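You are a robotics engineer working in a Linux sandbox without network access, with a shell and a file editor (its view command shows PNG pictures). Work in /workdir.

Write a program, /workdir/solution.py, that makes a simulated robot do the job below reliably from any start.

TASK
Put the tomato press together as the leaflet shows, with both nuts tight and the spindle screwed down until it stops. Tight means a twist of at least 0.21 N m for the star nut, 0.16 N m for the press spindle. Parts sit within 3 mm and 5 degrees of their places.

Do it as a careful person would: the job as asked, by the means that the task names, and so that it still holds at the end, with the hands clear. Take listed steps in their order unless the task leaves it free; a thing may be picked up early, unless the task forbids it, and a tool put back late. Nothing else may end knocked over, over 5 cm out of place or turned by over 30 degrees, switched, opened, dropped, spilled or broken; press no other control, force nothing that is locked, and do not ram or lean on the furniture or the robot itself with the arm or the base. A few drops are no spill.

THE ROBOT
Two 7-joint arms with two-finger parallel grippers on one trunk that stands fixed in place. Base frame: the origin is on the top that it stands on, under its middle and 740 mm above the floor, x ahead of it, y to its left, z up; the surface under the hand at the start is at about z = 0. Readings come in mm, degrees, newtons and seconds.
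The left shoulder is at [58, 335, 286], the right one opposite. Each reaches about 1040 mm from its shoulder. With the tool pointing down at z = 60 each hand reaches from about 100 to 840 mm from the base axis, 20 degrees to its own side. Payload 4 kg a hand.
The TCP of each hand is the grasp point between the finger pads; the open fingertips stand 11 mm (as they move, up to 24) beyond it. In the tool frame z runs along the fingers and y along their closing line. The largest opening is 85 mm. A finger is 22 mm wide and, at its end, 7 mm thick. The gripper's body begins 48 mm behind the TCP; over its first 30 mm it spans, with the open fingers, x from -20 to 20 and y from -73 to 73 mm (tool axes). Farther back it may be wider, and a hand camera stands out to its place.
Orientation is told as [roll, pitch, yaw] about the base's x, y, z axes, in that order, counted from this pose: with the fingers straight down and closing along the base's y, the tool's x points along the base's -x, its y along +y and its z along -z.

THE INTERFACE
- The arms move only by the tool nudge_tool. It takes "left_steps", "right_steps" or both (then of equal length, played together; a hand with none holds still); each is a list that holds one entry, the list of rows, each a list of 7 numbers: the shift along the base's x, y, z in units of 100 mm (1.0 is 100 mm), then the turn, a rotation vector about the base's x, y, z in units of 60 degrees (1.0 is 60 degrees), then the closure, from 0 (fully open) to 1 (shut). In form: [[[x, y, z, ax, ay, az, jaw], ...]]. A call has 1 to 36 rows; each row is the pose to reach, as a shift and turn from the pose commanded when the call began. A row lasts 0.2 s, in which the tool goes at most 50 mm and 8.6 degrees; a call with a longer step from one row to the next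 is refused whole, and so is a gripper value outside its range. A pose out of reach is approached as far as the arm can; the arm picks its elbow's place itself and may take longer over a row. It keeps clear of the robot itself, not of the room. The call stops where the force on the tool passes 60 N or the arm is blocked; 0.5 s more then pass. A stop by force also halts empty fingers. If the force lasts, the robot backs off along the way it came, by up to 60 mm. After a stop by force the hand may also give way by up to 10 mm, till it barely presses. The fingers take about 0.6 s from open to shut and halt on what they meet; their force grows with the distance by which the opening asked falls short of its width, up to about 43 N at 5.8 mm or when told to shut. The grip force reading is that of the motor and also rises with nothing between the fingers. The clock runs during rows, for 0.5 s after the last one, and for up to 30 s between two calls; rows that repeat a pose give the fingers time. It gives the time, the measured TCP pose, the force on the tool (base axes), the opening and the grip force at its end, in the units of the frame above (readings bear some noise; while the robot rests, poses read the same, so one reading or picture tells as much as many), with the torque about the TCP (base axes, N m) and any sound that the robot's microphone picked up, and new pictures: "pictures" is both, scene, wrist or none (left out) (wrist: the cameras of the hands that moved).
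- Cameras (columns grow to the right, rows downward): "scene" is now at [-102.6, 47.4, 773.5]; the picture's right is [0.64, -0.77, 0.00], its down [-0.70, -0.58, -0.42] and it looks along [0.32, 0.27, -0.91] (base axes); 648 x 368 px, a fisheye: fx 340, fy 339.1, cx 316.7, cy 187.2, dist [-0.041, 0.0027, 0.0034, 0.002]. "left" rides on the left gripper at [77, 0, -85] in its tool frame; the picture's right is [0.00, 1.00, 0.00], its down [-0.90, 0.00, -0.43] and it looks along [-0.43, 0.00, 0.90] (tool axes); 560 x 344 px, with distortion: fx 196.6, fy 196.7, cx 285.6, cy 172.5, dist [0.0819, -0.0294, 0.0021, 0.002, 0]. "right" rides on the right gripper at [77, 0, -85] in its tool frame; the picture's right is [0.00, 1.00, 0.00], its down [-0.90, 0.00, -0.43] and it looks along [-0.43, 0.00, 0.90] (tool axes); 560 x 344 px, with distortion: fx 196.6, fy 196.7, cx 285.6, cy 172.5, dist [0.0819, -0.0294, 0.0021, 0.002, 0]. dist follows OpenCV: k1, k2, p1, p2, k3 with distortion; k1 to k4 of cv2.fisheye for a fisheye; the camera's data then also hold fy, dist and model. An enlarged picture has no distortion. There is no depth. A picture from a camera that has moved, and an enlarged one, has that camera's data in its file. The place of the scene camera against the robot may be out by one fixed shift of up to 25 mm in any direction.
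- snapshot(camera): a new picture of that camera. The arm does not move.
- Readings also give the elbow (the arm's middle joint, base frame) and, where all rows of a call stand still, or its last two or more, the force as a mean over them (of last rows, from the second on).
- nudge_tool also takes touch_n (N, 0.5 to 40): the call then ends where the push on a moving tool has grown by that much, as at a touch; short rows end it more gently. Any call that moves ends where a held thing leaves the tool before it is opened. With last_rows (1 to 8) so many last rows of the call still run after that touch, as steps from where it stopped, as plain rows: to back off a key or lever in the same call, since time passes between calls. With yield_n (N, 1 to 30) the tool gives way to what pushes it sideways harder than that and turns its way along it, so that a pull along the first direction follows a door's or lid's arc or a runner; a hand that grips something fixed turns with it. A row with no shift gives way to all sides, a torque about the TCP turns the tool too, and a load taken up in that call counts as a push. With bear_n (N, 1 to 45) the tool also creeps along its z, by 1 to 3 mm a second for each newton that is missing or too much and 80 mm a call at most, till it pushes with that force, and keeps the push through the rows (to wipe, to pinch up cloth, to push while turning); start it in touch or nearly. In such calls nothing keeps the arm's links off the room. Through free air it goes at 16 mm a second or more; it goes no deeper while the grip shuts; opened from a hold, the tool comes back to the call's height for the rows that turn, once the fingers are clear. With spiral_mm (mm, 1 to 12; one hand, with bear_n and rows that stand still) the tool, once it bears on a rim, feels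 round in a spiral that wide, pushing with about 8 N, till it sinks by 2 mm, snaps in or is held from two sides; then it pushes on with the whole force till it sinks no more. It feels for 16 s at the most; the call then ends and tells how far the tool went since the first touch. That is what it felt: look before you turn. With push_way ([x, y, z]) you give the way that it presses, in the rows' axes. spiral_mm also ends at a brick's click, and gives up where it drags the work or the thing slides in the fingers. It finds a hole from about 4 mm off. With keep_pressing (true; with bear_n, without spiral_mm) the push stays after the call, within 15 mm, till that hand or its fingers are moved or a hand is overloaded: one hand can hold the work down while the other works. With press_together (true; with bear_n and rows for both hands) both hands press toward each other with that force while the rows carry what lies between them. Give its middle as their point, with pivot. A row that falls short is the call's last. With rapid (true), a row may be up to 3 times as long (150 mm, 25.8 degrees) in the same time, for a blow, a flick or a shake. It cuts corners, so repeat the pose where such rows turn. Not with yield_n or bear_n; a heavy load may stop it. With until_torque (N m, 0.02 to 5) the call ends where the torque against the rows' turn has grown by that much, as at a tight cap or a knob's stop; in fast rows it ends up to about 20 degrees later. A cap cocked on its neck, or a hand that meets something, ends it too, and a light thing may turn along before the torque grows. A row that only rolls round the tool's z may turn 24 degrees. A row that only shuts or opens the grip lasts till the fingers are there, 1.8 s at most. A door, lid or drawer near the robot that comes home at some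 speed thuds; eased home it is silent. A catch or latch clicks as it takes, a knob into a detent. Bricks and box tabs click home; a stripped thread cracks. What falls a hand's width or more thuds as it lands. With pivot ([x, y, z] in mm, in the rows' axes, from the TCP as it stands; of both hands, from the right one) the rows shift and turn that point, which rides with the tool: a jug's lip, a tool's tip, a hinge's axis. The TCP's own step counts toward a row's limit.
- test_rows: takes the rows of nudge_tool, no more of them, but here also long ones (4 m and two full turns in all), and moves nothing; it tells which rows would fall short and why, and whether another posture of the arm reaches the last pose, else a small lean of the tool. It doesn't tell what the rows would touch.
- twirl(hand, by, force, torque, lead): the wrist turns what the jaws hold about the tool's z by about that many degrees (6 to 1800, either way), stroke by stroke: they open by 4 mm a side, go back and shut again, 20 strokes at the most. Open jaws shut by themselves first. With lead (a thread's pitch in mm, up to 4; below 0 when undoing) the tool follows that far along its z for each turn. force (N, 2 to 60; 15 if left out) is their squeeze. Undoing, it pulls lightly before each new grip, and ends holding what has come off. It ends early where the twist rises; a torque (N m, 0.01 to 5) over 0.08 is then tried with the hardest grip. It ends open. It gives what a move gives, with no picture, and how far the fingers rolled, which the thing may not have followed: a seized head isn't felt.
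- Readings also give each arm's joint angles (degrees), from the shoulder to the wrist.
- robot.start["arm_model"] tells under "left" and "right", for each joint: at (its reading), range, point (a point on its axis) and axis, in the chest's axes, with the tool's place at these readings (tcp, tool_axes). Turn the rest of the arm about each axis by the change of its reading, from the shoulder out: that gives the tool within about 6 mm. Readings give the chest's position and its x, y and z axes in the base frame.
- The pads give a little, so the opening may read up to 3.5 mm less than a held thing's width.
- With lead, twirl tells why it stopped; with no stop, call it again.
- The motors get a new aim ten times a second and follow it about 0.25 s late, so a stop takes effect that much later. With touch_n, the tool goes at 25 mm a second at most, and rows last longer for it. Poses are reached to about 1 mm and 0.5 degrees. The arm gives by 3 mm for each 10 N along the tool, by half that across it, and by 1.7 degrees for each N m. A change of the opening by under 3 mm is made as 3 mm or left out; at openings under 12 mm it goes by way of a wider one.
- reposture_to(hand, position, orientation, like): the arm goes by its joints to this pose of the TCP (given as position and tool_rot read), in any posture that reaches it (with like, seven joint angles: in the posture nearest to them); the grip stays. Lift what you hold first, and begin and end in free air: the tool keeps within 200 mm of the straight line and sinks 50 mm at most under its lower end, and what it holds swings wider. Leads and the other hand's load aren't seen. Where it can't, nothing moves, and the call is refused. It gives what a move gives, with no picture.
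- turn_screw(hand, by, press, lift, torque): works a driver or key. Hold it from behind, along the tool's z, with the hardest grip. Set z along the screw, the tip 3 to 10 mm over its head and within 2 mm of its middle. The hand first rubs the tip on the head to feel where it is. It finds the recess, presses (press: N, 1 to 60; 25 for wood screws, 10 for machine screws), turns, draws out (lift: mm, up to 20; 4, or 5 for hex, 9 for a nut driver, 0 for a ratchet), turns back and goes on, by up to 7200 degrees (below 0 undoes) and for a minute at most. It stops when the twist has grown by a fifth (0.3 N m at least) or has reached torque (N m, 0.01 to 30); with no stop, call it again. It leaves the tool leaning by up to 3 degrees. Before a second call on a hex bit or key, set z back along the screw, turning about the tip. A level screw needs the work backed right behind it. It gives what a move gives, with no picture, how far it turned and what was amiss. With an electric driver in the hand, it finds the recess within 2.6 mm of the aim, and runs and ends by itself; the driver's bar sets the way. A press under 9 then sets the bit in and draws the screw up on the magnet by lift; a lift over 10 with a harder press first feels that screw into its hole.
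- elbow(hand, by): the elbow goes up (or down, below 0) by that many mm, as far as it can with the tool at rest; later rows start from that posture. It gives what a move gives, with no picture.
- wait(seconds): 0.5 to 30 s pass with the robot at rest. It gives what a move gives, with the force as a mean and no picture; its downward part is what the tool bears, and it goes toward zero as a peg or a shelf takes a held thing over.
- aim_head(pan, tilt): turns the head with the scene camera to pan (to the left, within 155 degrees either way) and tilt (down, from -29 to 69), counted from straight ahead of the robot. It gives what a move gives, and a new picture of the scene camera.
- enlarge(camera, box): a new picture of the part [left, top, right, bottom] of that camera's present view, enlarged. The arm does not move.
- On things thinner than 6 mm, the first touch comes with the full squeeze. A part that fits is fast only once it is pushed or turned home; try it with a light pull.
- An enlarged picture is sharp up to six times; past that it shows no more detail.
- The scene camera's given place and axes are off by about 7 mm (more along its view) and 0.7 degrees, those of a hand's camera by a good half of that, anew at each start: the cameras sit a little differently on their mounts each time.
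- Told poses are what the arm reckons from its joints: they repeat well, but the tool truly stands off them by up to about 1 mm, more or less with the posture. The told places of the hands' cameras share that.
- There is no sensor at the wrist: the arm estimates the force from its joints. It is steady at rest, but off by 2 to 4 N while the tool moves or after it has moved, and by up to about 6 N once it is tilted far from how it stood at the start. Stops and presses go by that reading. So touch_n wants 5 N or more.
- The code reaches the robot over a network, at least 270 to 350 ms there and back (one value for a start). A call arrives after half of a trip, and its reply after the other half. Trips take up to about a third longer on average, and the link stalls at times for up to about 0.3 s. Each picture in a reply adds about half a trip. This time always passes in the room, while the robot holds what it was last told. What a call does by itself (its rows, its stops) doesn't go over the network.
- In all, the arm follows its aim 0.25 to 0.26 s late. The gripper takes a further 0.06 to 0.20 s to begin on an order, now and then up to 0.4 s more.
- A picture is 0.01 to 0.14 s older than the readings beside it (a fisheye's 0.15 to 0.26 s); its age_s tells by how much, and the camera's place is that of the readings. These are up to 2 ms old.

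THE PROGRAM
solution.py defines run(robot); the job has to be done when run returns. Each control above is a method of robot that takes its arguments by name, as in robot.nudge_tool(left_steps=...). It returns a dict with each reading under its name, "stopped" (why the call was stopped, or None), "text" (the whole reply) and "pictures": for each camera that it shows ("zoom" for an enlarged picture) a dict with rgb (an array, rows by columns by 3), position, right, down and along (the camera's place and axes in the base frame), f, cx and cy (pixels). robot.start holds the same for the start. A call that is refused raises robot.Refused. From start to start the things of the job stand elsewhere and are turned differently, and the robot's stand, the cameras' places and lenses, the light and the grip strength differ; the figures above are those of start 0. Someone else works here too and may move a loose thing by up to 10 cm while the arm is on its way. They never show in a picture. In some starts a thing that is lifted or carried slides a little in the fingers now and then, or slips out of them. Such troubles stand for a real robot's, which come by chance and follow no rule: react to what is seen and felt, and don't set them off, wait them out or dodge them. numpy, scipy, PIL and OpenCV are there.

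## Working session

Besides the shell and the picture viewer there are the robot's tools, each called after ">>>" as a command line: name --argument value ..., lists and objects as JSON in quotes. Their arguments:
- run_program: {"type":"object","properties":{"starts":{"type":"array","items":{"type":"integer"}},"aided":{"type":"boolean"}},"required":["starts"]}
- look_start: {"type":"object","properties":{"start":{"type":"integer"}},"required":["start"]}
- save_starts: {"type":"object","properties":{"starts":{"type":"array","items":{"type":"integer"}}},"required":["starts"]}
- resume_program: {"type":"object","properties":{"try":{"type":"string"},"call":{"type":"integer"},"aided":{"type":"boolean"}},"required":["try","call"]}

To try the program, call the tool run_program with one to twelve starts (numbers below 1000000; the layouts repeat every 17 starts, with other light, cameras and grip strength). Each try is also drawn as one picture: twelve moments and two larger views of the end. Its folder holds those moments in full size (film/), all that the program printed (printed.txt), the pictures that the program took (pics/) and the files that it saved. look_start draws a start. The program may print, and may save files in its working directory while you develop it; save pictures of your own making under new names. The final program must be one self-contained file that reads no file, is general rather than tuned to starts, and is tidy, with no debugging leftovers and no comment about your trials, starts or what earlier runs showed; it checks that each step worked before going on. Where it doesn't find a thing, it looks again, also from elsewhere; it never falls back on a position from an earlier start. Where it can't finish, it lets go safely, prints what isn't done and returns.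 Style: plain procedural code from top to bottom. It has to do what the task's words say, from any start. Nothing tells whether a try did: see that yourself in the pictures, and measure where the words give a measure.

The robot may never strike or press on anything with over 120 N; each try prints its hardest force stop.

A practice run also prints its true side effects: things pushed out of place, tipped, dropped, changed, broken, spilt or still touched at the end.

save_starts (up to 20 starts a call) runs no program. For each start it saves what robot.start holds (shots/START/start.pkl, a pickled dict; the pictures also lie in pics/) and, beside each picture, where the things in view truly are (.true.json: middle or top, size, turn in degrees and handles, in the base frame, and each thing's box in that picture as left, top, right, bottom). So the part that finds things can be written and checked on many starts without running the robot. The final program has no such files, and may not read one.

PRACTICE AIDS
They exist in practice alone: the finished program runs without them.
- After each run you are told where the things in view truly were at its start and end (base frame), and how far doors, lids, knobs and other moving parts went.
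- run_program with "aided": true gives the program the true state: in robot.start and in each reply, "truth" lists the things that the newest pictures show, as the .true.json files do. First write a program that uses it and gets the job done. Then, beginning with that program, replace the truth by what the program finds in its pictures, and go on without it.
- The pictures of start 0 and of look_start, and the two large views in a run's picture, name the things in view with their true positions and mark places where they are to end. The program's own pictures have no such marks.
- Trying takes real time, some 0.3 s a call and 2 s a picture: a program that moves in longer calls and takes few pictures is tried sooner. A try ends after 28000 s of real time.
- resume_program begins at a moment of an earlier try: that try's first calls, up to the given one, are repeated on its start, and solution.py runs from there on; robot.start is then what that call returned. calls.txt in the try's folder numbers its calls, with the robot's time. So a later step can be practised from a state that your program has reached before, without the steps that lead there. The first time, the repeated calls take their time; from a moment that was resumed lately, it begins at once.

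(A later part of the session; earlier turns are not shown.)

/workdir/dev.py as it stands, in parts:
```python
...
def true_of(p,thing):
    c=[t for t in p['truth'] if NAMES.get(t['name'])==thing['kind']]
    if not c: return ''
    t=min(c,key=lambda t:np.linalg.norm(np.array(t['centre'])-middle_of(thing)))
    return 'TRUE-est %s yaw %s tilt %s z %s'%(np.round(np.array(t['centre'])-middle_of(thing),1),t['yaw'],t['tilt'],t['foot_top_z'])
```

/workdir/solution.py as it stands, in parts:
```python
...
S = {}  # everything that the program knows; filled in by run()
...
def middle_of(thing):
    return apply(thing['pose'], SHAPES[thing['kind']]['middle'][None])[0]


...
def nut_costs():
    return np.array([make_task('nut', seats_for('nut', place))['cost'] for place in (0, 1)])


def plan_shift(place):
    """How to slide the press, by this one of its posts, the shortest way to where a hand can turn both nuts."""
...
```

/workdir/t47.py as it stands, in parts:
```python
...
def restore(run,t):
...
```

View /workdir/runs/015_start6/film.png

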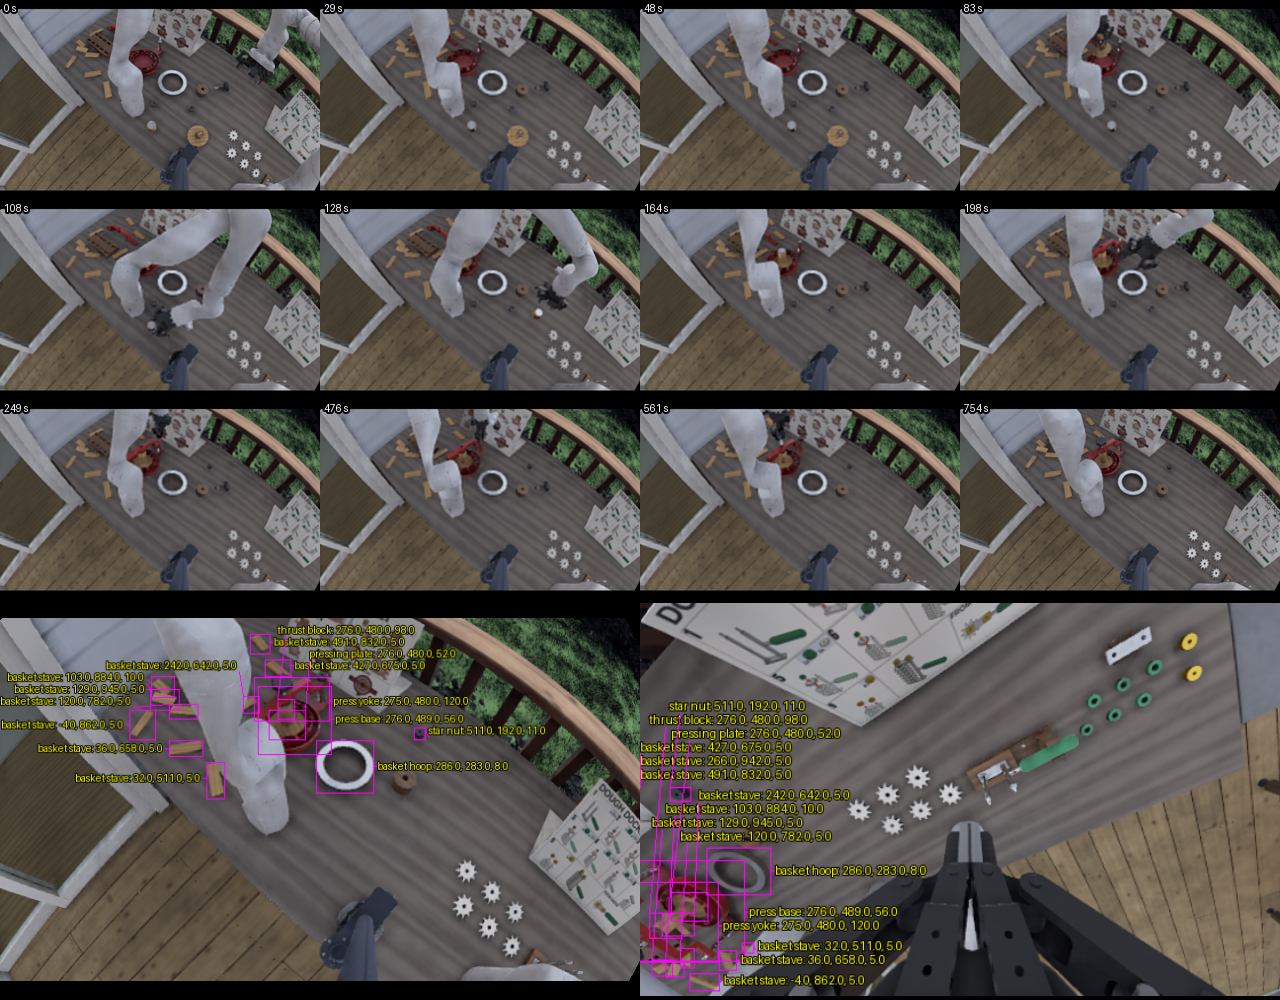

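```bash
cd /workdir; for s in 6 15 3; do echo == $s; grep  "twirl f\|STEP nut\|STEP spi\|sits\|seat h\|spiral" runs/015_start$s/log.txt | sed 's/stopped: the twist at the wrist rose to the torque asked for/TQ/; s/TRUE-est/T/' | cut -c1-200 | tail -n +7; done; grep -n "twirl" runs/015_start6/calls.txt | head -3
```

```text
== 6
190 STEP nut 0 cpu 18
190 STEP nut 1 cpu 18
253   seat height -2.6
276   twirl fingers rolled: 360.0 | strokes: 3 [  0.4   0.3 140. ] [-45.4  25.5 -29.7 112.9  17.3  45.7  82.5] T [ 102.3 -286.9 -109.3] yaw 109.0 tilt 0 z [0.0, 22.0]
346   twirl fingers rolled: 501.0 | strokes: 6 [ -0.    2.8 123. ] [-68.   48.1 -73.8 113.3  53.4  63.1 127.4] T [ 102.3 -286.9 -109.3] yaw 109.0 tilt 0 z [0.0, 22.0]
410   twirl fingers rolled: 700.0 | strokes: 5 [ -1.7   4.9 123.2] [-69.1  53.4 -80.3 113.6  58.4  68.6 175.5] T [ 102.3 -286.9 -109.3] yaw 109.0 tilt 0 z [0.0, 22.0]
476   twirl fingers rolled: 533.0 | strokes: 6 | TQ [ -0.5   5.5 123.7] [-62.9  39.  -60.7 113.5  43.   53.7  46.8] T [ 102.3 -286.9 -109.3] yaw 109.0 tilt 0 z [0.0, 22.0]
492   twirl fingers rolled: 0.0 | strokes: 2 | TQ [  1.   -0.4 130.7] [-33.4  24.  -13.  114.1   7.6  42.5 -92.9] T [ 102.3 -286.9 -109.3] yaw 109.0 tilt 0 z [0.0, 22.0]
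495   sits [-0.3 -0.5  9.6] 0.6 support 0.66 ASTRAY T [ 102.3 -286.9 -100.5] yaw 109.0 tilt 0 z [0.0, 22.0]
495 STEP spindle 0 cpu 21
573   seat height -3.2
596   twirl fingers rolled: 360.0 | strokes: 3 [  0.9  -0.4 219.2] [-27.1   0.7   7.5 123.8   0.6  56.4  97.1] 
675   twirl fingers rolled: 720.0 | strokes: 6 [  1.   -1.4 190.7] [-101.7   36.7  -97.5  126.7   41.3   65.    43.2] 
729   twirl fingers rolled: 352.0 | strokes: 5 | TQ [  1.   -1.  196.2] [-101.8   37.4  -98.8  125.8   41.    66.8   39.3] 
747   twirl fingers rolled: 1.0 | strokes: 2 | TQ [-1.000e-01 -1.000e-01  2.008e+02] [-85.5   5.8 -53.8 125.2   6.1  51.6 -86.6] 
749   sits [ 0.   1.  -1.3] 0.9 support 0.61  
== 15
239 STEP nut 0 cpu 20
325   seat height 0.4
349   twirl fingers rolled: 360.0 | strokes: 3 [ -0.3   0.5 140.8] [ -9.3   9.2 -50.8 138.4  12.1  36.1  83.9] T [ 104.6 -217.3 -108.1] yaw -54.0 tilt 0 z [0.0, 22.0]
423   twirl fingers rolled: 720.0 | strokes: 6 [ -0.3   0.6 129.9] [-23.2  26.8 -79.6 139.1  40.9  43.9  45.4] T [ 104.6 -217.3 -108.1] yaw -54.0 tilt 0 z [0.0, 22.0]
497   twirl fingers rolled: 720.0 | strokes: 6 [ -0.4   0.6 129.2] [-22.2  26.7 -79.1 139.1  41.2  44.1  44.6] T [ 104.6 -217.3 -108.1] yaw -54.0 tilt 0 z [0.0, 22.0]
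551   twirl fingers rolled: 362.0 | strokes: 5 | TQ [-1.000e-01 -1.000e-01  1.291e+02] [-24.4  31.1 -84.  139.2  44.9  47.3  46.3] T [ 104.6 -217.3 -108.1] yaw -54.0 tilt 0 z [0.0, 22.0]
577   twirl fingers rolled: 1.0 | strokes: 2 | TQ [-4.000e-01 -1.000e-01  1.323e+02] [-25.8  37.  -90.3 138.9  48.7  53.   41.6] T [ 104.6 -217.3 -108.1] yaw -54.0 tilt 0 z [0.0, 22.0]
580   sits [-0.7 -0.5  3.7] 0.4 support 0.81  T [ 104.6 -217.3  -99.3] yaw -54.0 tilt 0 z [0.0, 22.0]
580 STEP nut 1 cpu 24
624   seat height -1.2
647   twirl fingers rolled: 360.0 | strokes: 3 [ -0.3   0.4 140.2] [-38.5  27.5 -40.2 113.5  23.7  47.9  75.3] T [ 1.3 -0.2 10.2] yaw -173.0 tilt 0 z [119.0, 141.0]
720   twirl fingers rolled: 720.0 | strokes: 6 [ -1.   -0.2 127.7] [-43.7  32.7 -50.1 114.3  34.1  49.5  40.7] T [ 1.3 -0.2 10.2] yaw -173.0 tilt 0 z [119.0, 141.0]
774   twirl fingers rolled: 720.0 | strokes: 5 [-6.000e-01 -1.000e-01  1.291e+02] [-38.1  28.2 -39.  115.1  24.4  44.8  71. ] T [ 1.3 -0.2 10.2] yaw -173.0 tilt 0 z [119.0, 141.0]
829   twirl fingers rolled: 353.0 | strokes: 5 | TQ [ -0.7   1.5 125.7] [-52.2  42.9 -68.2 114.3  48.7  58.7  34. ] T [ 1.3 -0.2 10.2] yaw -173.0 tilt 0 z [119.0, 141.0]
848   twirl fingers rolled: 36.0 | strokes: 2 | TQ [ -0.7   1.1 131. ] [-32.8  26.3 -32.3 115.   20.1  44.  -66.5] T [ 1.3 -0.2 10.2] yaw -173.0 tilt 0 z [119.0, 141.0]
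851   sits [ 1.  -0.2  2.1] 0.5 support 0.83  T [ 1.3 -0.2 -0. ] yaw 167.0 tilt 0 z [100.0, 122.0]
851 STEP spindle 0 cpu 25
888   seat height -2.9
911   twirl fingers rolled: 360.0 | strokes: 3 [ -1.   -0.6 214.6] [ 13.6   2.9   7.3 122.6  -1.5  55.8 100. ] 
985   twirl fingers rolled: 720.0 | strokes: 6 [ -0.8  -0.4 190.1] [-57.   29.3 -88.7 124.9  35.3  59.7  49.8] 
1022   twirl fingers rolled: 349.0 | strokes: 4 | TQ [ -1.   -0.5 195.7] [-37.2   8.4 -49.6 124.    8.3  51.3  21.5] 
1038   twirl fingers rolled: 1.0 | strokes: 2 | TQ [ -0.9  -0.7 200.8] [-22.1   4.9 -31.6 124.3   3.3  51.4 -84.9] 
1040   sits [ 0.8  0.7 -0.3] 1.1 support 0.60  
== 3
513 STEP nut 0 cpu 132
602   seat height -1.2
624   twirl fingers rolled: 360.0 | strokes: 3 [  0.2   0.5 140.6] [  6.7  21.7 -41.8 122.6  21.   43.3  72.8] T [-0.3  0.4 11.5] yaw 4.0 tilt 0 z [120.0, 142.0]
698   twirl fingers rolled: 720.0 | strokes: 6 [  1.4  -1.  128.4] [ -3.9  31.  -61.1 123.7  39.   47.7  43.6] T [-0.3  0.4 11.5] yaw 4.0 tilt 0 z [120.0, 142.0]
753   twirl fingers rolled: 720.0 | strokes: 5 [  1.   -0.5 129.2] [  0.4  26.8 -51.7 123.4  30.1  44.   63.1] T [-0.3  0.4 11.5] yaw 4.0 tilt 0 z [120.0, 142.0]
818   twirl fingers rolled: 381.0 | strokes: 6 | TQ [  0.9  -1.2 128.4] [-12.   47.5 -83.2 124.2  56.   63.3  70.7] T [-0.3  0.4 11.5] yaw 4.0 tilt 0 z [120.0, 142.0]
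843   twirl fingers rolled: 1.0 | strokes: 2 | TQ [  1.7  -1.2 130.9] [-12.   57.3 -92.6 123.5  60.7  74.8  19. ] T [-0.3  0.4 11.5] yaw 4.0 tilt 0 z [120.0, 142.0]
845   sits [-0.5 -0.4 -0.3] 0.3 support 0.71  T [-1.3  0.4  0.3] yaw -15.0 tilt 0 z [100.0, 122.0]
845 STEP nut 1 cpu 149
998   seat height -0.5
1021   twirl fingers rolled: 360.0 | strokes: 3 [ -0.    0.9 141.1] [-19.8  32.1 -31.7 102.4  21.3  51.3  69.4] T [-191.8 -188.9   -8.4] yaw -15.0 tilt 0 z [100.0, 122.0]
1075   twirl fingers rolled: 720.0 | strokes: 5 [ -0.3   0.5 129.4] [-18.7  32.7 -29.8 103.5  21.   48.8  76. ] T [-191.8 -188.9   -8.4] yaw -15.0 tilt 0 z [100.0, 122.0]
1149   twirl fingers rolled: 720.0 | strokes: 6 [ -0.5   0.5 129.2] [-19.9  33.6 -31.5 102.6  21.7  50.2  43.7] T [-191.8 -188.9   -8.4] yaw -15.0 tilt 0 z [100.0, 122.0]
1187   twirl fingers rolled: 378.0 | strokes: 4 | TQ [  0.2   1.6 130.6] [-19.6  33.3 -31.7 102.8  22.3  50.1  66.2] T [-191.8 -188.9   -8.4] yaw -15.0 tilt 0 z [100.0, 122.0]
1204   twirl fingers rolled: 1.0 | strokes: 2 | TQ [ -0.8   0.4 131.8] [ 12.3  29.4  15.4 104.  -10.1  48.  -74.7] T [-191.8 -188.9   -8.4] yaw -15.0 tilt 0 z [100.0, 122.0]
1206   sits [1.  0.3 1.7] 0.6 support 0.84  T [-191.8 -188.9    0.4] yaw -15.0 tilt 0 z [100.0, 122.0]
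1206 STEP spindle 0 cpu 172
1331   seat height -2.7
1354   twirl fingers rolled: 360.0 | strokes: 3 [ -0.3   1.2 218.7] [-28.7  21.7 -60.  109.8  21.7  59.5  80.6] 
1427   twirl fingers rolled: 720.0 | strokes: 6 [ -0.3   1.4 193.2] [-27.5  26.  -59.8 111.2  25.2  57.6  49.5] 
1462   twirl fingers rolled: 349.0 | strokes: 4 | TQ [ -0.6   1.  196.2] [-12.   18.6 -36.8 111.   12.8  55.   18.1] 
1478   twirl fingers rolled: 1.0 | strokes: 2 | TQ [ -1.    1.  201.6] [  7.7  14.3 -11.6 111.8   3.6  53.9 -83.4] 
1481   sits [ 0.4  0.4 -1. ] 0.5 support 0.61  
138:138 276.2 s twirl
140:140 346.2 s twirl
142:142 409.6 s twirl
```

```bash
cd /workdir; cat t40.py t47.py; python3 t40.py 015_start6 495:inspect 749:inspect; grep -v "pic \|   fit\|cand" runs/015_start5/log.txt | cut -c1-170 | sed -n '23,200p' | grep -v "task left\|by joints" | head -120
```

```text
from dev import *
# t40.py run t1 t2 ...: pictures nearest in time (first of that time, optional tag after ':'), overlay of the model before the fit
R=records(sys.argv[1]); ims=[]
for a in sys.argv[2:]:
    t,_,tag=a.partition(':')
    i=min((i for i in range(len(R)) if R[i]['tag'].startswith(tag)),key=lambda i:abs(R[i]['t']-float(t))); p=R[i]; v=view_of(p)
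    im=overlay(v,[(SHAPES[t['kind']],t['pose']) for t in p['things'] if t['kind'] in COUNTS and not os.environ.get('RAW')],1.6)
    cv2.putText(im,'%d t%.0f %s'%(i,p['t'],p['tag']),(5,15),0,.5,(255,255,255)); ims.append(im)
sheet(ims,2)
from dev import *
def restore(run,t):
    R=records(run); p=[p for p in R if p['t']<=t][-1]; setup(int(run.split('start')[1]))
    S.update(things=p['things'],table=p['table'],seated=[t for t in p['things'] if 'seat' in t],shunned=[],rods=dict(left=[],right=[]),active='left',spout=np.zeros(3),clutter=np.full((MAP_SIZE,MAP_SIZE),99,np.float32))
    for h in SIDE:
        S['read'][h+'_joint angles']=p['q'][h]; T=forward(h,p['q'][h][None])[0][0]
        S['read'][h+'_position']=T[:3,3]; S['read'][h+'_tool_rot']=Rotation.from_matrix(T[:3,:3]@DOWN[:3,:3]).as_euler('xyz',degrees=True)
        S['held'][h]=next((t for t in p['things'] if t.get('hand')==h),None)
    S['read'][p['hand']+'_finger_gap']=p['gap']; S['jaw']=dict(left=1-p['gap']/85,right=1.0); S['read'][OTHER_HAND[p['hand']]+'_finger_gap']=0
    note_rest(OTHER_HAND[p['hand']]); S['camera'][p['hand']]=p['camera']
    return p
if __name__=='__main__':
    restore('013_start21',1195)
    th=[t for t in loose('stave') if lean(t['pose'])<10][0]
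    for pl in (7,8,9):
      for g in usable_grips('left',th,th['pose'],FINAL)[:3]:
        tools=press_pose()@seats_for('stave',pl)@g['pose']; tools=tools[tools[:,2,2]<0]
        print(pl,'lean',lean(g['pose']).round(),to_polar('left',tools)[:,[1,3,4,5]].round().tolist(),'room',hand_room('left',tools,16,[th]),hand_room('left',tools@shift(0,0,-40),16,[th]),postures('left',tools)[1],postures('left',shift(0,0,40)@tools)[1])
48    new stave score 0.40
48    new stave score 0.35
48 STEP plate 0 cpu 13
64  pick plate left [168.   80.6  33. ] aim None lean 20.0 open 43 TRUE-est [ 1.  -0.6  1. ] yaw -170.0 tilt 0 z [0.0, 68.0]
68   feel  [-0.3 -0.1  0.6] [ 3.  -2.  -0.5]
69   gap 32.1 [ 2.9 -3.1  3.6] [ 0.1 -0.4  0.9]
70   lifted 32.1 [ 1.4 -2.2 -2.5] [0.25, 0.08, -0.03]
73   TEST DROP plate [170.8  75.7 160.2]
76   SOUND t joints allow a turn about the tool's z of: [270.0, -180.0] | chest position: [0.1, -0.0, 285.8] | chest axes: [[1.0, 0.0, 0.0], [0.0, 1.0, 0.0], [0.0, 0.0, 1
83   lost plate 0.0
140    new plate score 0.37
148  pick plate left [171.8  74.8  33. ] aim None lean 20.0 open 43 TRUE-est [ 0.2 -0.8  1. ] yaw -173.0 tilt 0 z [0.0, 68.0]
151   feel  [ 0.1 -0.4  0. ] [ 2.1 -1.8 -1.8]
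152   gap 31.5 [ 1.9 -1.7 -2.5] [ 0.3 -0.5  0.4]
154   lifted 31.5 [ 1.4 -2.5 -2. ] [0.41, 0.2, -0.19]
160   load plate [ 0.2  0.2 -0.1] [-0.1 -0.5 -0.2] support 0.63 TRUE-est [0.  0.6 0.3] yaw -68.0 tilt 0 z [125.0, 195.0]
160   base [-0.3 -0.2  0.2] [-0.   0.  -0.3] 0.2 support 0.88 TRUE-est [ 0.6  1.1 -0.2] yaw -90.0 tilt 0 z [0.0, 112.0]
166   feel  [-0.1 -0.  -0.7] [ 0.5 -0.3 -1.4]
166   load plate [ 0.  -0.  -0.3] [-0.   0.1 -0.1] support 0.59 TRUE-est [-0.4  0.   0.2] yaw -68.0 tilt 1 z [47.0, 116.0]
166   base [-0.1 -0.1 -0.6] [-0.  -0.  -0.1] -0.5 support 0.86 TRUE-est [0.7 1.2 0.4] yaw -90.0 tilt 0 z [0.0, 112.0]
171   feel stopped in row 7  [-0.  -0.1  7.2] [ 0.7 -0.5  0.8]
171   seat height 1.2
174   sits [1.2 0.2 4. ] 0.9 support 0.59  TRUE-est [-0.3 -0.8  1.5] yaw -69.0 tilt 0 z [18.0, 86.0]
174 STEP block 0 cpu 17
182  pick block left [518.3 206.2  22.4] aim None lean 0.0 open 51 TRUE-est [ 0.7 -0.2  0.6] yaw -10.0 tilt 0 z [0.0, 45.0]
185   feel  [ 0.1  0.1 -0.2] [ 1.  -0.6 -1.9]
187   gap 39.6 [ 2.5 -1.5 -1.1] [-0.1  0.  -0.4]
188   lifted 39.6 [-0.1 -2.8 -1.3] [0.45, 0.01, -0.26]
191   TEST DROP block [519.1 205.9 148.8]
193   SOUND t joints allow a turn about the tool's z of: [170.0, -290.0] | chest position: [0.1, -0.0, 285.8] | chest axes: [[1.0, 0.0, 0.0], [0.0, 1.0, 0.0], [0.0, 0.0, 
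198   lost block 0.0
201    fallen block [284.8 535.5  98.9] 154.0 0.51 0.11 TRUE-est [ 253.2 -377.5  -78.9] yaw 19.0 tilt 90 z [-8.0, 48.0]
211    gone stave [426.4 625.    5. ] shown 1.00 own 0.56 bare 0.33
211    new stave score 0.37
253    gone spindle [ 91.2 229.1  17.9] shown 1.00 own 0.62 bare 0.38
253    new spindle score 0.26
267    gone nut [357.8  75.3  11. ] shown 1.00 own 0.81 bare 0.19
267    new nut score 0.43
272    gone spindle [ 91.3 218.4  17.9] shown 1.00 own 0.67 bare 0.33
272    new spindle score 0.23
503 FAIL block 0
503 STEP yoke 0 cpu 44
521  pick yoke left [355.7 819.7  32. ] aim None lean 0.0 open 33.6 TRUE-est [-0.7  0.3  0. ] yaw -90.0 tilt 0 z [0.0, 64.0]
524   feel  [ 0.9 -0.1  0.4] [ 1.1 -0.8 -0.1]
526   gap 21.9 [ 0.9  0.3 -0.8] [ 0.5 -0.1 -0. ]
527   lifted 21.9 [ 1.3 -0.2 -5.6] [0.19, 0.17, -0.27]
530   TEST DROP yoke [355.4 850.2 172.9]
536   lost yoke 0.0
573    gone stave [301.1 781.4   5. ] shown 1.00 own 0.39 bare 0.00
612    gone stave [301.1 781.4   5. ] shown 1.00 own 0.39 bare 0.00
647    gone stave [301.1 781.4   5. ] shown 1.00 own 0.39 bare 0.00
679    gone stave [301.1 781.4   5. ] shown 1.00 own 0.25 bare 0.00
693    gone stave [301.1 781.4   5. ] shown 1.00 own 0.28 bare 0.00
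693    new stave score 0.27
710    gone stave [536.7 172.1  50. ] shown 1.00 own 1.00 bare 0.00
710    new yoke score 0.16
710    new stave score 0.22
719    gone yoke [304.4 791.7  32. ] shown 0.90 own 0.70 bare 0.19
722    fallen yoke [313.5 844.7  15.3] 86.0 0.71 0.24 TRUE-est [-0.5 -0.7  3.7] yaw -90.0 tilt 87 z [-2.0, 40.0]
772  pick stave left [ 349.3 1044.9    5. ] aim 1 lean 33.0 open 43 TRUE-est [-0.3 -0.9 -0. ] yaw 174.0 tilt 90 z [0.0, 10.0]
774   feel  [-0.5 -0.2 -0.3] [ 2.8 -2.4 -0.4]
776   gap 32.1 [ 3.2 -2.1 -0.7] [-0.2 -0.2  0.1]
778   lifted 32.1 [ 0.7 -3.3 -1.4] [0.49, -0.05, -0.02]
782   load stave [-0.9  0.1 -0.6] [-0.1 -0.4  0.3] support 0.91 TRUE-est [-0.1 -0.1 -0.5] yaw -140.0 tilt 180 z [129.0, 229.0]
782    gone nut [358.5  75.5  11. ] shown 0.88 own 0.21 bare 0.79
785   load stave [-2.   0.1  1.2] [-0.   1.6 -0.1] support 0.94 TRUE-est [-0.6  0.7 -0.9] yaw -140.0 tilt 180 z [17.0, 117.0]
789   feel  [-0.3  0.3  2.3] [-1.9  2.4  0.7]
800    gone yoke [313.5 844.7  15.3] shown 0.93 own 0.91 bare 0.00
819    fallen yoke [314.9 841.4  15.3] 86.0 0.65 0.20 TRUE-est [-1.9  2.6  3.7] yaw -90.0 tilt 87 z [-2.0, 40.0]
856    gone yoke [314.9 841.4  15.3] shown 0.93 own 0.91 bare 0.00
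878    fallen yoke [315.7 842.5  15.3] 86.0 0.64 0.19 TRUE-est [-2.7  1.5  3.7] yaw -90.0 tilt 87 z [-2.0, 40.0]
915    gone yoke [315.7 842.5  15.3] shown 0.93 own 0.95 bare 0.00
915 FAIL yoke 0
```

View /workdir/pics/a.png

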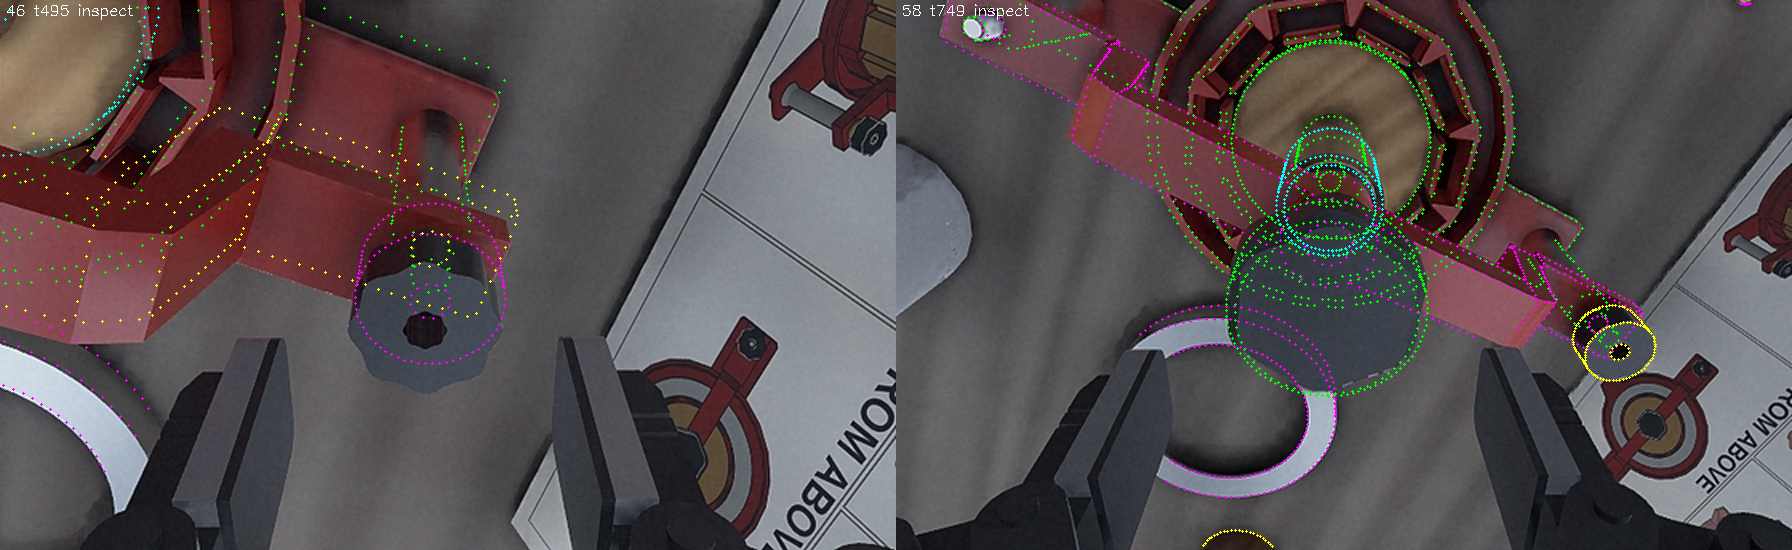

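```bash
cd /workdir; grep -v "pic \|   fit\|cand\|task l\|by joints\|  feel\|lifted\|  gap\|  base\|SOUND\|twirl\|  load" runs/015_start3/log.txt | cut -c1-150 | sed -n '23,200p'; echo; grep -v "pic \|   fit\|cand\|task l\|by joints\|  feel\|lifted\|  gap\|  base\|SOUND\|  load" runs/015_start13/log.txt | cut -c1-150 | sed -n '23,200p'
```

```text
57 STEP plate 0 cpu 16
91    gone plate [  65.7 -149.6   33. ] shown 0.89 own 0.31 bare 0.66
91    new plate score 0.19
96  pick plate right [  61.1 -218.6   33. ] aim 1 lean 40.0 open 43 TRUE-est [-1.1 -1.4  1. ] yaw -34.0 tilt 0 z [0.0, 68.0]
105   TEST DROP plate [  66.6 -209.5  159.6]
111   lost plate 0.0
118    new plate score 0.32
128  pick plate right [  67.7 -212.1   33. ] aim 1 lean 40.0 open 43 TRUE-est [-1.7  0.1  1. ] yaw -39.0 tilt 0 z [0.0, 68.0]
164  pick plate left [ 293.  -119.8   33. ] aim None lean 0.0 open 43 TRUE-est [-0.  -0.2  1. ] yaw 1.0 tilt 0 z [0.0, 68.0]
186   seat height 0.6
188   sits [-1.   0.3  0.9] 1.0 support 0.91  TRUE-est [-0.5 -0.4  1.8] yaw 50.0 tilt 0 z [18.0, 86.0]
188 STEP block 0 cpu 21
198  pick block left [389.8  30.1  22.4] aim None lean 0.0 open 51 TRUE-est [ 0.2 -0.1  0.6] yaw 33.0 tilt 0 z [0.0, 45.0]
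207   TEST DROP block [390.   29.3 148.3]
212   lost block 0.0
214    fallen block [403.6 219.7  99.3] 151.0 0.55 0.12 TRUE-est [-144.6 -393.7  -79.3] yaw -129.0 tilt 90 z [-6.0, 46.0]
224    gone block [403.6 219.7  99.3] shown 1.00 own 1.00 bare 0.00
224    fallen block [405.8 221.   98.6] 149.2 0.55 0.17 TRUE-est [-146.8 -395.   -78.6] yaw -129.0 tilt 90 z [-6.0, 46.0]
237    gone block [405.8 221.   98.6] shown 0.85 own 0.22 bare 0.35
237    gone stave [731.2 263.4   5. ] shown 1.00 own 0.50 bare 0.08
237    fallen block [ 254.8 -173.7   20. ] 90.0 0.94 0.30 TRUE-est [ 4.2 -0.3 -0. ] yaw -129.0 tilt 90 z [-6.0, 46.0]
237    new stave score 0.43
266  pick block left [ 257.9 -173.5   20. ] aim 2 lean 21.1 open 51 TRUE-est [ 1.1 -0.5 -0. ] yaw -129.0 tilt 90 z [-6.0, 46.0]
290  pick block left [ 293.4 -120.7   20. ] aim 1 lean 40.4 open 51 TRUE-est [0.6 0.7 0. ] yaw -65.0 tilt 90 z [-2.0, 42.0]
329  pick block left [431.4  37.9  22.4] aim None lean 0.0 open 51 TRUE-est [ 0.6 -0.9  0.6] yaw -20.0 tilt 0 z [0.0, 45.0]
346   seat height 0.6
349   sits [0.  0.9 1.6] 0.4 support 0.94  TRUE-est [-0.2  0.4  1.6] yaw 5.0 tilt 0 z [75.0, 120.0]
349 STEP yoke 0 cpu 45
356  pick yoke left [653.7 364.2  32. ] aim None lean 0.0 open 33.6 TRUE-est [ 0.3 -0.2  0. ] yaw -135.0 tilt 0 z [0.0, 64.0]
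365   TEST DROP yoke [674.8 386.4 173. ]
372   lost yoke 0.0
441    new yoke score 0.25
470    gone yoke [535.8 265.5  32. ] shown 0.89 own 0.44 bare 0.56
470    new yoke score 0.18
474    gone yoke [594.  305.7  32. ] shown 0.79 own 0.73 bare 0.23
481    new yoke score 0.44
490  pick yoke left [666.1 377.8  32. ] aim None lean 0.0 open 33.6 TRUE-est [-0.1 -0.8  0. ] yaw -135.0 tilt 0 z [0.0, 64.0]
510   seat height -0.7
513   sits [ 0.6  0.4 -0.4] 1.0 support 0.80  TRUE-est [ 1.3 -0.2  1.4] yaw -135.0 tilt 0 z [88.0, 152.0]
513 STEP nut 0 cpu 132
520  pick nut left [193.8 259.   11. ] aim 1 lean 30.0 open 40 TRUE-est [ 283.2 -155.     0. ] yaw -161.0 tilt 0 z [0.0, 22.0]
529   TEST DROP nut [201.9 260.8 139.6]
537   lost nut 0.0
580  pick nut left [476.9 103.9  11. ] aim None lean 0.0 open 40 TRUE-est [0.1 0.1 0. ] yaw -161.0 tilt 0 z [0.0, 22.0]
602   seat height -1.2
845   sits [-0.5 -0.4 -0.3] 0.3 support 0.71  TRUE-est [-1.3  0.4  0.3] yaw -15.0 tilt 0 z [100.0, 122.0]
845 STEP nut 1 cpu 149
854    gone stave [412.9 570.5  50. ] shown 1.00 own 0.00 bare 0.17
854    new stave score 0.42
871    new nut score 0.20
878    gone nut [249.8 287.2  11. ] shown 1.00 own 0.40 bare 0.53
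885    fallen nut [308.9 235.5  43.9] 103.0 0.51 0.14 TRUE-est [  -5.9 -107.5   67.1] yaw -15.0 tilt 0 z [100.0, 122.0]
902    gone nut [308.9 235.5  43.9] shown 0.80 own 0.00 bare 0.00
902    fallen nut [260.4 273.5  14.3] 90.0 0.76 0.31 TRUE-est [  42.6 -145.5   96.7] yaw -15.0 tilt 0 z [100.0, 122.0]
917  pick nut left [263.  274.1  14.3] aim 2 lean 21.1 open 40 TRUE-est [  40.  -146.1   96.7] yaw -15.0 tilt 0 z [100.0, 122.0]
947  pick nut left [392.7  41.1  14.3] aim 1 lean 45.0 open 40 TRUE-est [-89.7  86.9  96.7] yaw -15.0 tilt 0 z [100.0, 122.0]
979  pick nut left [412.8  71.   11. ] aim None lean 0.0 open 40 TRUE-est [-109.8   57.   100. ] yaw -15.0 tilt 0 z [100.0, 122.0]
998   seat height -0.5
1206   sits [1.  0.3 1.7] 0.6 support 0.84  TRUE-est [-191.8 -188.9    0.4] yaw -15.0 tilt 0 z [100.0, 122.0]
1206 STEP spindle 0 cpu 172
1216  pick spindle left [313.6  -6.6  17.9] aim 1 lean 0.0 open 64 
1226   TEST DROP spindle [291.7   7.8 148.5]
1233   lost spindle 0.0
1236    fallen spindle [345.8 -34.5  17.9] 71.6 0.61 0.19 
1255  pick spindle left [344.4 -35.9  17.9] aim 1 lean 0.0 open 64 
1307  pick spindle left [496.8 653.8  17.9] aim None lean 71.6 open 64 
1331   seat height -2.7
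1481   sits [ 0.4  0.4 -1. ] 0.5 support 0.61  

51 STEP plate 0 cpu 12
68  pick plate left [190.9 154.6  33. ] aim None lean 20.0 open 43 TRUE-est [ 1.1 -0.6  1. ] yaw -75.0 tilt 0 z [0.0, 68.0]
100   seat height 1.1
103   sits [-0.3 -0.5  2.9] 0.5 support 0.63  TRUE-est [-0.2  0.2  1.8] yaw 55.0 tilt 0 z [18.0, 86.0]
103 STEP block 0 cpu 13
116  pick block left [435.   92.5  22.4] aim None lean 0.0 open 51 TRUE-est [ 0.  -0.5  0.6] yaw -169.0 tilt 0 z [0.0, 45.0]
134   TEST DROP block [ 99.2 595.2 164.1]
138   lost block 0.0
140    fallen block [ 98.1 595.7 101.3] 1.0 0.73 0.19 TRUE-est [-0.1 -0.7 -3.3] yaw -62.0 tilt 0 z [75.0, 120.0]
147  pick block left [ 97.7 594.8  98.1] aim None lean 20.8 open 51 TRUE-est [ 0.3  0.2 -0.1] yaw -62.0 tilt 0 z [75.0, 120.0]
165   seat height 0.9
168   sits [-0.2 -0.4  1.1] 0.5 support 0.94  TRUE-est [-0.4  0.   1.2] yaw -66.0 tilt 0 z [75.0, 120.0]
168 STEP stave 0 cpu 19
173  pick stave left [140.5 764.1   5. ] aim 1 lean 33.0 open 43 TRUE-est [ 1.5  2.9 -0. ] yaw -39.0 tilt 90 z [0.0, 10.0]
201  pick stave left [-16.5 758.8  50. ] aim None lean 15.0 open 21 
221   seat height 0.7
224   sits [-0.   0.6  0.3] 0.2 support 0.94  TRUE-est [-0.1  1.3 -0. ] yaw -77.0 tilt 180 z [18.0, 118.0]
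224 STEP stave 1 cpu 22
231  pick stave left [248.2 735.3   5. ] aim 1 lean 33.0 open 43 TRUE-est [-1.2 -0.3 -0. ] yaw -95.0 tilt 90 z [0.0, 10.0]
241   TEST DROP stave [201.9 748.  221.2]
246   lost stave 0.0
250    fallen stave [220.9 736.   50. ] 0.0 0.79 0.28 
259    gone holder [382.3 323.1  17.5] shown 0.90 own 0.42 bare 0.00
261  pick stave left [220.5 737.2  50. ] aim None lean 0.0 open 21 
285   seat height 0.2
288   sits [-1.7  1.6  2. ] 0.5 support 0.76  TRUE-est [-0.5  1.1  0.3] yaw -41.0 tilt 180 z [18.0, 118.0]
288 STEP stave 2 cpu 31
296  pick stave left [101.6 898.6  12.7] aim 1 lean 23.8 open 43 TRUE-est [-3.6 -0.6 -1.7] yaw 94.0 tilt 83 z [0.0, 22.0]
302   STOPPED nudge_tool stopped in row 3 (left hand): the held thing left the tool; the commanded pose is now the measured one
302   lost stave 0.0
306    fallen stave [ 89.5 912.2   5. ] 90.0 0.78 0.42 TRUE-est [-0.5  2.8 -0. ] yaw 64.0 tilt 90 z [0.0, 10.0]
317  pick stave left [ 89.4 914.8   5. ] aim 1 lean 33.0 open 43 TRUE-est [-0.4  0.2 -0. ] yaw 64.0 tilt 90 z [0.0, 10.0]
344    gone holder [382.3 323.1  17.5] shown 0.91 own 0.57 bare 0.05
346  pick stave left [221.1 736.   50. ] aim None lean 15.0 open 21 TRUE-est [ 0.9  1.  -0. ] yaw 60.0 tilt 180 z [0.0, 100.0]
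372   seat height 1.2
375   sits [0.9 0.8 1.1] 0.1 support 0.94  TRUE-est [1.8 0.7 1.2] yaw -5.0 tilt 180 z [18.0, 118.0]
375 STEP stave 3 cpu 39
383  pick stave left [ 52.8 856.2   5. ] aim 2 lean 0.0 open 43 TRUE-est [-0.8  1.8 -0. ] yaw -167.0 tilt 90 z [0.0, 10.0]
408  pick stave left [-16.4 760.    5. ] aim 1 lean 33.0 open 43 TRUE-est [-0.6  1.  -0. ] yaw -160.0 tilt 90 z [0.0, 10.0]
444  pick stave left [-17.3 759.1  50. ] aim None lean 15.0 open 21 TRUE-est [-0.7  0.9 -0. ] yaw -80.0 tilt 0 z [0.0, 100.0]
457   TEST DROP stave [132.4 545.4 237.4]
461   lost stave 0.0
464    fallen stave [134.  504.9  34.3] 66.5 0.65 0.20 TRUE-est [-3.  39.1 33.7] yaw -149.0 tilt 0 z [18.0, 118.0]
496  pick stave left [369.9 764.1   5. ] aim 2 lean 0.0 open 43 TRUE-est [ 1.1  0.9 -0. ] yaw -32.0 tilt 90 z [0.0, 10.0]
520  pick stave left [283.3 705.    5. ] aim 1 lean 33.0 open 43 TRUE-est [ 0.7  1.  -0. ] yaw -20.0 tilt 90 z [0.0, 10.0]
532    gone stave [134.  504.9  34.3] shown 0.75 own 0.00 bare 0.61
532    new stave score 0.19
554    gone stave [125.  536.3  50. ] shown 0.67 own 0.38 bare 0.00
560    gone holder [382.3 323.1  17.5] shown 0.91 own 0.48 bare 0.19
560    gone nut [341.6 233.9  11. ] shown 1.00 own 0.47 bare 0.18
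560    new stave score 0.28
563  pick stave left [281.9 705.1  50. ] aim None lean 15.0 open 21 
595    gone stave [ 63.1 466.9  50. ] shown 0.50 own 0.33 bare 0.67
595    new stave score 0.20
603  pick stave left [-18.  760.2  50. ] aim None lean 15.0 open 21 TRUE-est [ 1.   1.8 -0. ] yaw 60.0 tilt 180 z [0.0, 100.0]
637  pick stave left [-17.8 759.8  50. ] aim None lean 15.0 open 21 TRUE-est [ 0.8  1.2 -0. ] yaw 60.0 tilt 180 z [0.0, 100.0]
666  pick stave left [-18.3 761.2  50. ] aim None lean 15.0 open 21 TRUE-est [ 0.3  0.8 -0. ] yaw 60.0 tilt 180 z [0.0, 100.0]
697  pick stave left [-18.3 760.3  50. ] aim None lean 15.0 open 21 TRUE-est [ 0.3  1.7 -0. ] yaw 60.0 tilt 180 z [0.0, 100.0]
728  pick stave left [-18.2 760.8  50. ] aim None lean 15.0 open 21 
759  pick stave left [-18.3 761.3  50. ] aim None lean 15.0 open 21 TRUE-est [ 0.3  1.7 -0. ] yaw 60.0 tilt 180 z [0.0, 100.0]
790  pick stave left [-17.  761.3  50. ] aim None lean 15.0 open 21 TRUE-est [ 0.   1.7 -0. ] yaw 60.0 tilt 180 z [0.0, 100.0]
820  pick stave left [-18.2 760.   50. ] aim None lean 15.0 open 21 TRUE-est [ 0.2  1.  -0. ] yaw 60.0 tilt 180 z [0.0, 100.0]
850  pick stave left [-17.8 761.   50. ] aim None lean 15.0 open 21 
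880  pick stave left [-17.9 761.   50. ] aim None lean 15.0 open 21 TRUE-est [ 0.9  1.  -0. ] yaw 60.0 tilt 180 z [0.0, 100.0]
911  pick stave left [-18.2 761.8  50. ] aim None lean 15.0 open 21 
941  pick stave left [-17.5 761.1  50. ] aim None lean 15.0 open 21 
976  pick stave left [-17.8 760.1  50. ] aim None lean 15.0 open 21 
1006  pick stave left [-18.4 760.2  50. ] aim None lean 15.0 open 21 TRUE-est [ 0.4  0.8 -0. ] yaw 60.0 tilt 180 z [0.0, 100.0]
1036  pick stave left [-17.7 760.5  50. ] aim None lean 15.0 open 21 TRUE-est [ 0.7  1.5 -0. ] yaw 60.0 tilt 180 z [0.0, 100.0]
1067  pick stave left [-19.  760.7  50. ] aim None lean 15.0 open 21 TRUE-est [ 1.   1.3 -0. ] yaw 60.0 tilt 180 z [0.0, 100.0]
1098  pick stave left [-18.8 760.8  50. ] aim None lean 15.0 open 21 
1128  pick stave left [-17.7 760.6  50. ] aim None lean 15.0 open 21 TRUE-est [ 0.7  1.4 -0. ] yaw 60.0 tilt 180 z [0.0, 100.0]
1159  pick stave left [-17.6 760.8  50. ] aim None lean 15.0 open 21 TRUE-est [ 0.6  1.2 -0. ] yaw 60.0 tilt 180 z [0.0, 100.0]
1189  pick stave left [-18.8 760.8  50. ] aim None lean 15.0 open 21 TRUE-est [ 0.8  1.2 -0. ] yaw 60.0 tilt 180 z [0.0, 100.0]
1220  pick stave left [-18.6 760.9  50. ] aim None lean 15.0 open 21 TRUE-est [ 0.6  1.1 -0. ] yaw 60.0 tilt 180 z [0.0, 100.0]
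1250  pick stave left [-18.4 760.4  50. ] aim None lean 15.0 open 21 TRUE-est [ 1.4  0.6 -0. ] yaw 59.0 tilt 180 z [0.0, 100.0]
1280 FAIL stave 3
1280 STEP stave 4 cpu 111
1280  pick stave left [-18.3 761.   50. ] aim None lean 15.0 open 21 TRUE-est [ 0.3  1.  -0. ] yaw 60.0 tilt 180 z [0.0, 100.0]
1302   seat height 0.1
1304   sits [0.2 1.4 0.8] 0.1 support 0.94  TRUE-est [-0.5  1.5  0.9] yaw 67.0 tilt 180 z [18.0, 118.0]
1304 STEP stave 5 cpu 112
1311  pick stave left [303.1 857.1   5. ] aim 2 lean 0.0 open 43 TRUE-est [-0.1  0.9 -0. ] yaw 7.0 tilt 90 z [0.0, 10.0]
1342  pick stave left [-12.4 755.2   5. ] aim 1 lean 33.0 open 43 TRUE-est [-5.6  5.8 -0. ] yaw 39.0 tilt 90 z [0.0, 10.0]
1378  pick stave left [-18.7 758.3  50. ] aim None lean 15.0 open 21 TRUE-est [-0.3  1.7 -0. ] yaw 100.0 tilt 180 z [0.0, 100.0]
1399   seat height 1.1
1402   sits [-0.1  0.8  1.1] 0.3 support 0.94  TRUE-est [-0.4  2.   1.1] yaw 103.0 tilt 180 z [18.0, 118.0]
1402 STEP stave 6 cpu 118
1408  pick stave left [353.3 834.1   5. ] aim 2 lean 0.0 open 43 TRUE-est [-0.3  0.9 -0. ] yaw 156.0 tilt 90 z [0.0, 10.0]
1433  pick stave left [283.8 705.2   5. ] aim 1 lean 33.0 open 43 TRUE-est [ 0.2  0.8 -0. ] yaw 160.0 tilt 90 z [0.0, 10.0]
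1462  pick stave left [328.6 716.1  50. ] aim None lean 15.0 open 21 TRUE-est [ 1.4  0.9 -0. ] yaw -140.0 tilt 0 z [0.0, 100.0]
1472   TEST DROP stave [136.5 642.4 237.1]
1476   lost stave 0.0
1502    fallen stave [147.2 639.5  75.8] 41.5 0.68 0.22 TRUE-est [-8.2  2.5 -7.8] yaw -41.0 tilt 0 z [18.0, 118.0]
```

```bash
cd /workdir; grep  "pic \|cand\|lost" runs/015_start5/log.txt | sed -n '12,60p' | tr '\n' ';' | cut -c1-1500; RAW=1 python3 t40.py 015_start5 86:hunt 95:hunt 201:hunt 540:hunt; python3 - <<'E'
import cv2
im=cv2.imread('/workdir/pics/a.png'); cv2.imwrite('/workdir/pics/a.png',cv2.resize(im,None,fx=.7,fy=.7,interpolation=cv2.INTER_AREA))
E
```

```text
83   lost plate 0.0;85     pic 11 hunt;91     pic 12 hunt;100     pic 13 hunt;105     pic 14 hunt;108     pic 15 search;108     pic 16 search;108     pic 17 search;108     pic 18 search;108     pic 19 search;112     pic 20 search;112     pic 21 search;112     pic 22 search;112     pic 23 search;112     pic 24 search;118     pic 25 search;118     pic 26 search;118     pic 27 search;118     pic 28 search;118     pic 29 search;128     pic 30 search;128     pic 31 search;128     pic 32 search;128     pic 33 search;128     pic 34 search;140     pic 35 search;140     pic 36 search;140     pic 37 search;140     pic 38 search;140     pic 39 search;146     pic 40 examine;148     pic 41 examine;160     pic 42 check_load;160     pic 43 locate_press;166     pic 44 check_load;166     pic 45 locate_press;174     pic 46 inspect;179     pic 47 examine;182     pic 48 examine;198   lost block 0.0;201     pic 49 hunt;201       cand 0.0;201       cand 0.0;201       cand 0.0;201       cand 0.0;201       cand 0.0;201       cand 0.0;201       cand 0.0;201       cand 0.0;
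```

View /workdir/pics/a.png

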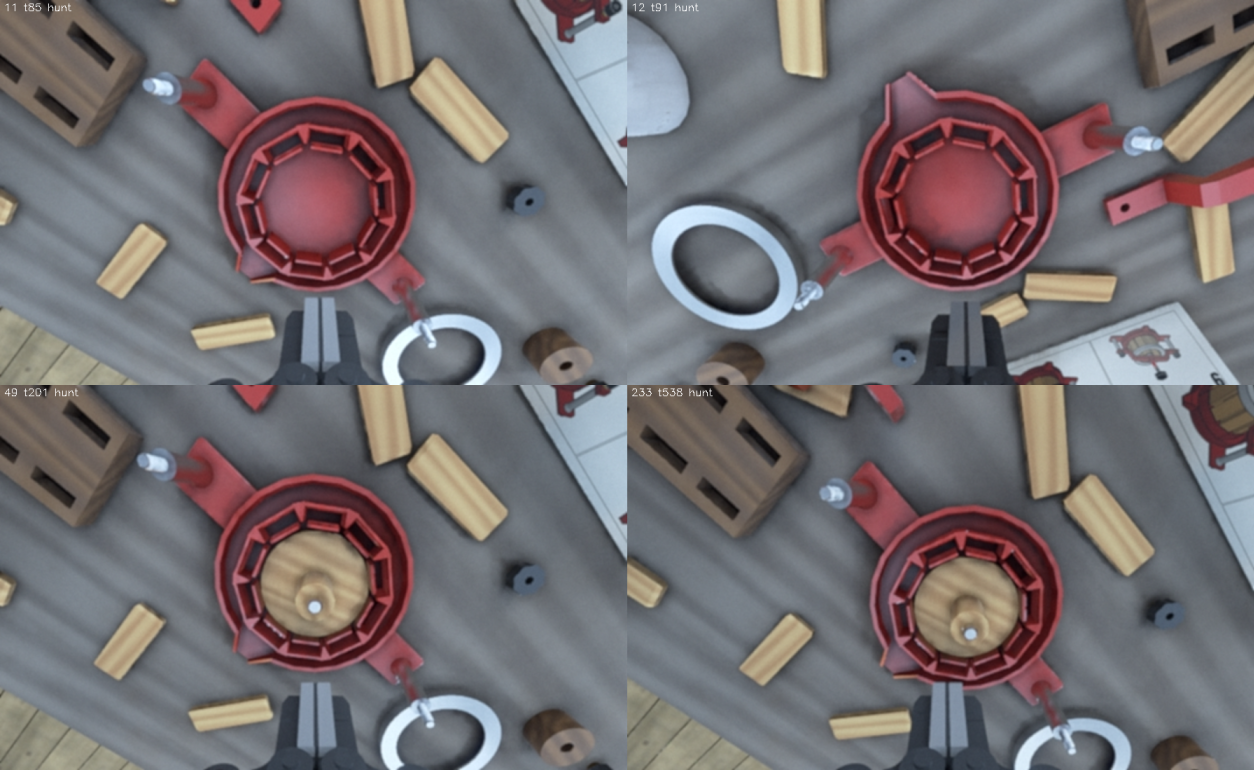

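```bash
cd /workdir; cat > t55.py <<'E'
from t47 import *
restore('015_start6',70)
print(nut_costs(), plan_shift(0))
print([(t['kind'],middle_of(t).round()) for t in S['things'] if t['kind'] in ('base','leaflet')])
restore('015_start6',160)
print(nut_costs(), plan_shift(0))
E
python3 t55.py; grep -n "bring_within\|^def do_step\|^def run" solution.py; grep "fit yoke" runs/015_start5/log.txt | awk '$1>=799' | grep -v "support 0.[0-3]" | head -20;  python3 t40.py 015_start5 800:examine 856:examine;
```

```text
[1998.      0.05] None
[('leaflet', array([ 516., -481.,  140.])), ('leaflet', array([594., 533., 140.])), ('base', array([275., 495.,  56.]))]
[1998.      0.05] None
2173:def bring_within_reach():
2184:def do_step(kind, place):
2187:        bring_within_reach()
2211:def run(robot):
2269:def run(robot):
800    fit yoke [314.7 843.8  15.3] tilt 86.0 blur 1.20 support 0.50 shown 0.93 own 0.95 bare 0.00
800    fit yoke [316.  844.5  15.3] tilt 86.0 blur 1.21 support 0.48 shown 0.93 own 0.95 bare 0.00
800    fit yoke [316.1 844.6  15.3] tilt 86.0 blur 1.21 support 0.48 shown 0.93 own 0.95 bare 0.00
800    fit yoke [315.9 844.4  15.3] tilt 86.0 blur 1.13 support 0.48 shown 0.96 own 0.94 bare 0.00
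800    fit yoke [316.1 844.6  15.3] tilt 86.0 blur 1.13 support 0.48 shown 0.96 own 0.94 bare 0.00
800    fit yoke [316.4 834.5  15.3] tilt 86.0 blur 1.07 support 0.41 shown 0.96 own 0.89 bare 0.04
800    fit yoke [316.3 835.1  15.3] tilt 86.0 blur 1.14 support 0.43 shown 0.96 own 0.87 bare 0.04
800    fit yoke [247.7 796.7  94. ] tilt 36.1 blur 7.20 support 0.41 shown 0.27 own 0.75 bare 0.12
800    fit yoke [263.6 784.8  70.8] tilt 34.9 blur 4.88 support 0.43 shown 0.37 own 0.82 bare 0.18
800    fit yoke [263.  786.   74.1] tilt 36.4 blur 4.94 support 0.45 shown 0.37 own 0.82 bare 0.18
800    fit yoke [316.1 844.6  15.3] tilt 86.0 blur 1.03 support 0.48 shown 0.93 own 0.95 bare 0.00
800    fit yoke [316.1 844.6  15.3] tilt 86.0 blur 1.21 support 0.48 shown 0.93 own 0.95 bare 0.00
819    fit yoke [309.2 840.   29.2] tilt 89.0 blur 2.68 support 0.83 shown 0.64 own 1.00 bare 0.00
819    fit yoke [309.1 839.9  29.4] tilt 89.0 blur 2.84 support 0.83 shown 0.64 own 1.00 bare 0.00
819    fit yoke [292.8 834.   68. ] tilt 88.1 blur 2.76 support 0.60 shown 0.62 own 1.00 bare 0.00
819    fit yoke [295.1 835.3  62.9] tilt 88.4 blur 2.78 support 0.64 shown 0.64 own 1.00 bare 0.00
819    fit yoke [281.1 830.3  99.2] tilt 90.8 blur 2.78 support 0.45 shown 0.62 own 1.00 bare 0.00
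819    fit yoke [281.8 830.   97.2] tilt 90.6 blur 2.63 support 0.46 shown 0.62 own 1.00 bare 0.00
819    fit yoke [263.4 815.4  92.4] tilt 36.2 blur 2.80 support 0.58 shown 0.56 own 1.00 bare 0.00
819    fit yoke [263.2 815.5  92.7] tilt 36.3 blur 3.31 support 0.56 shown 0.56 own 1.00 bare 0.00
```

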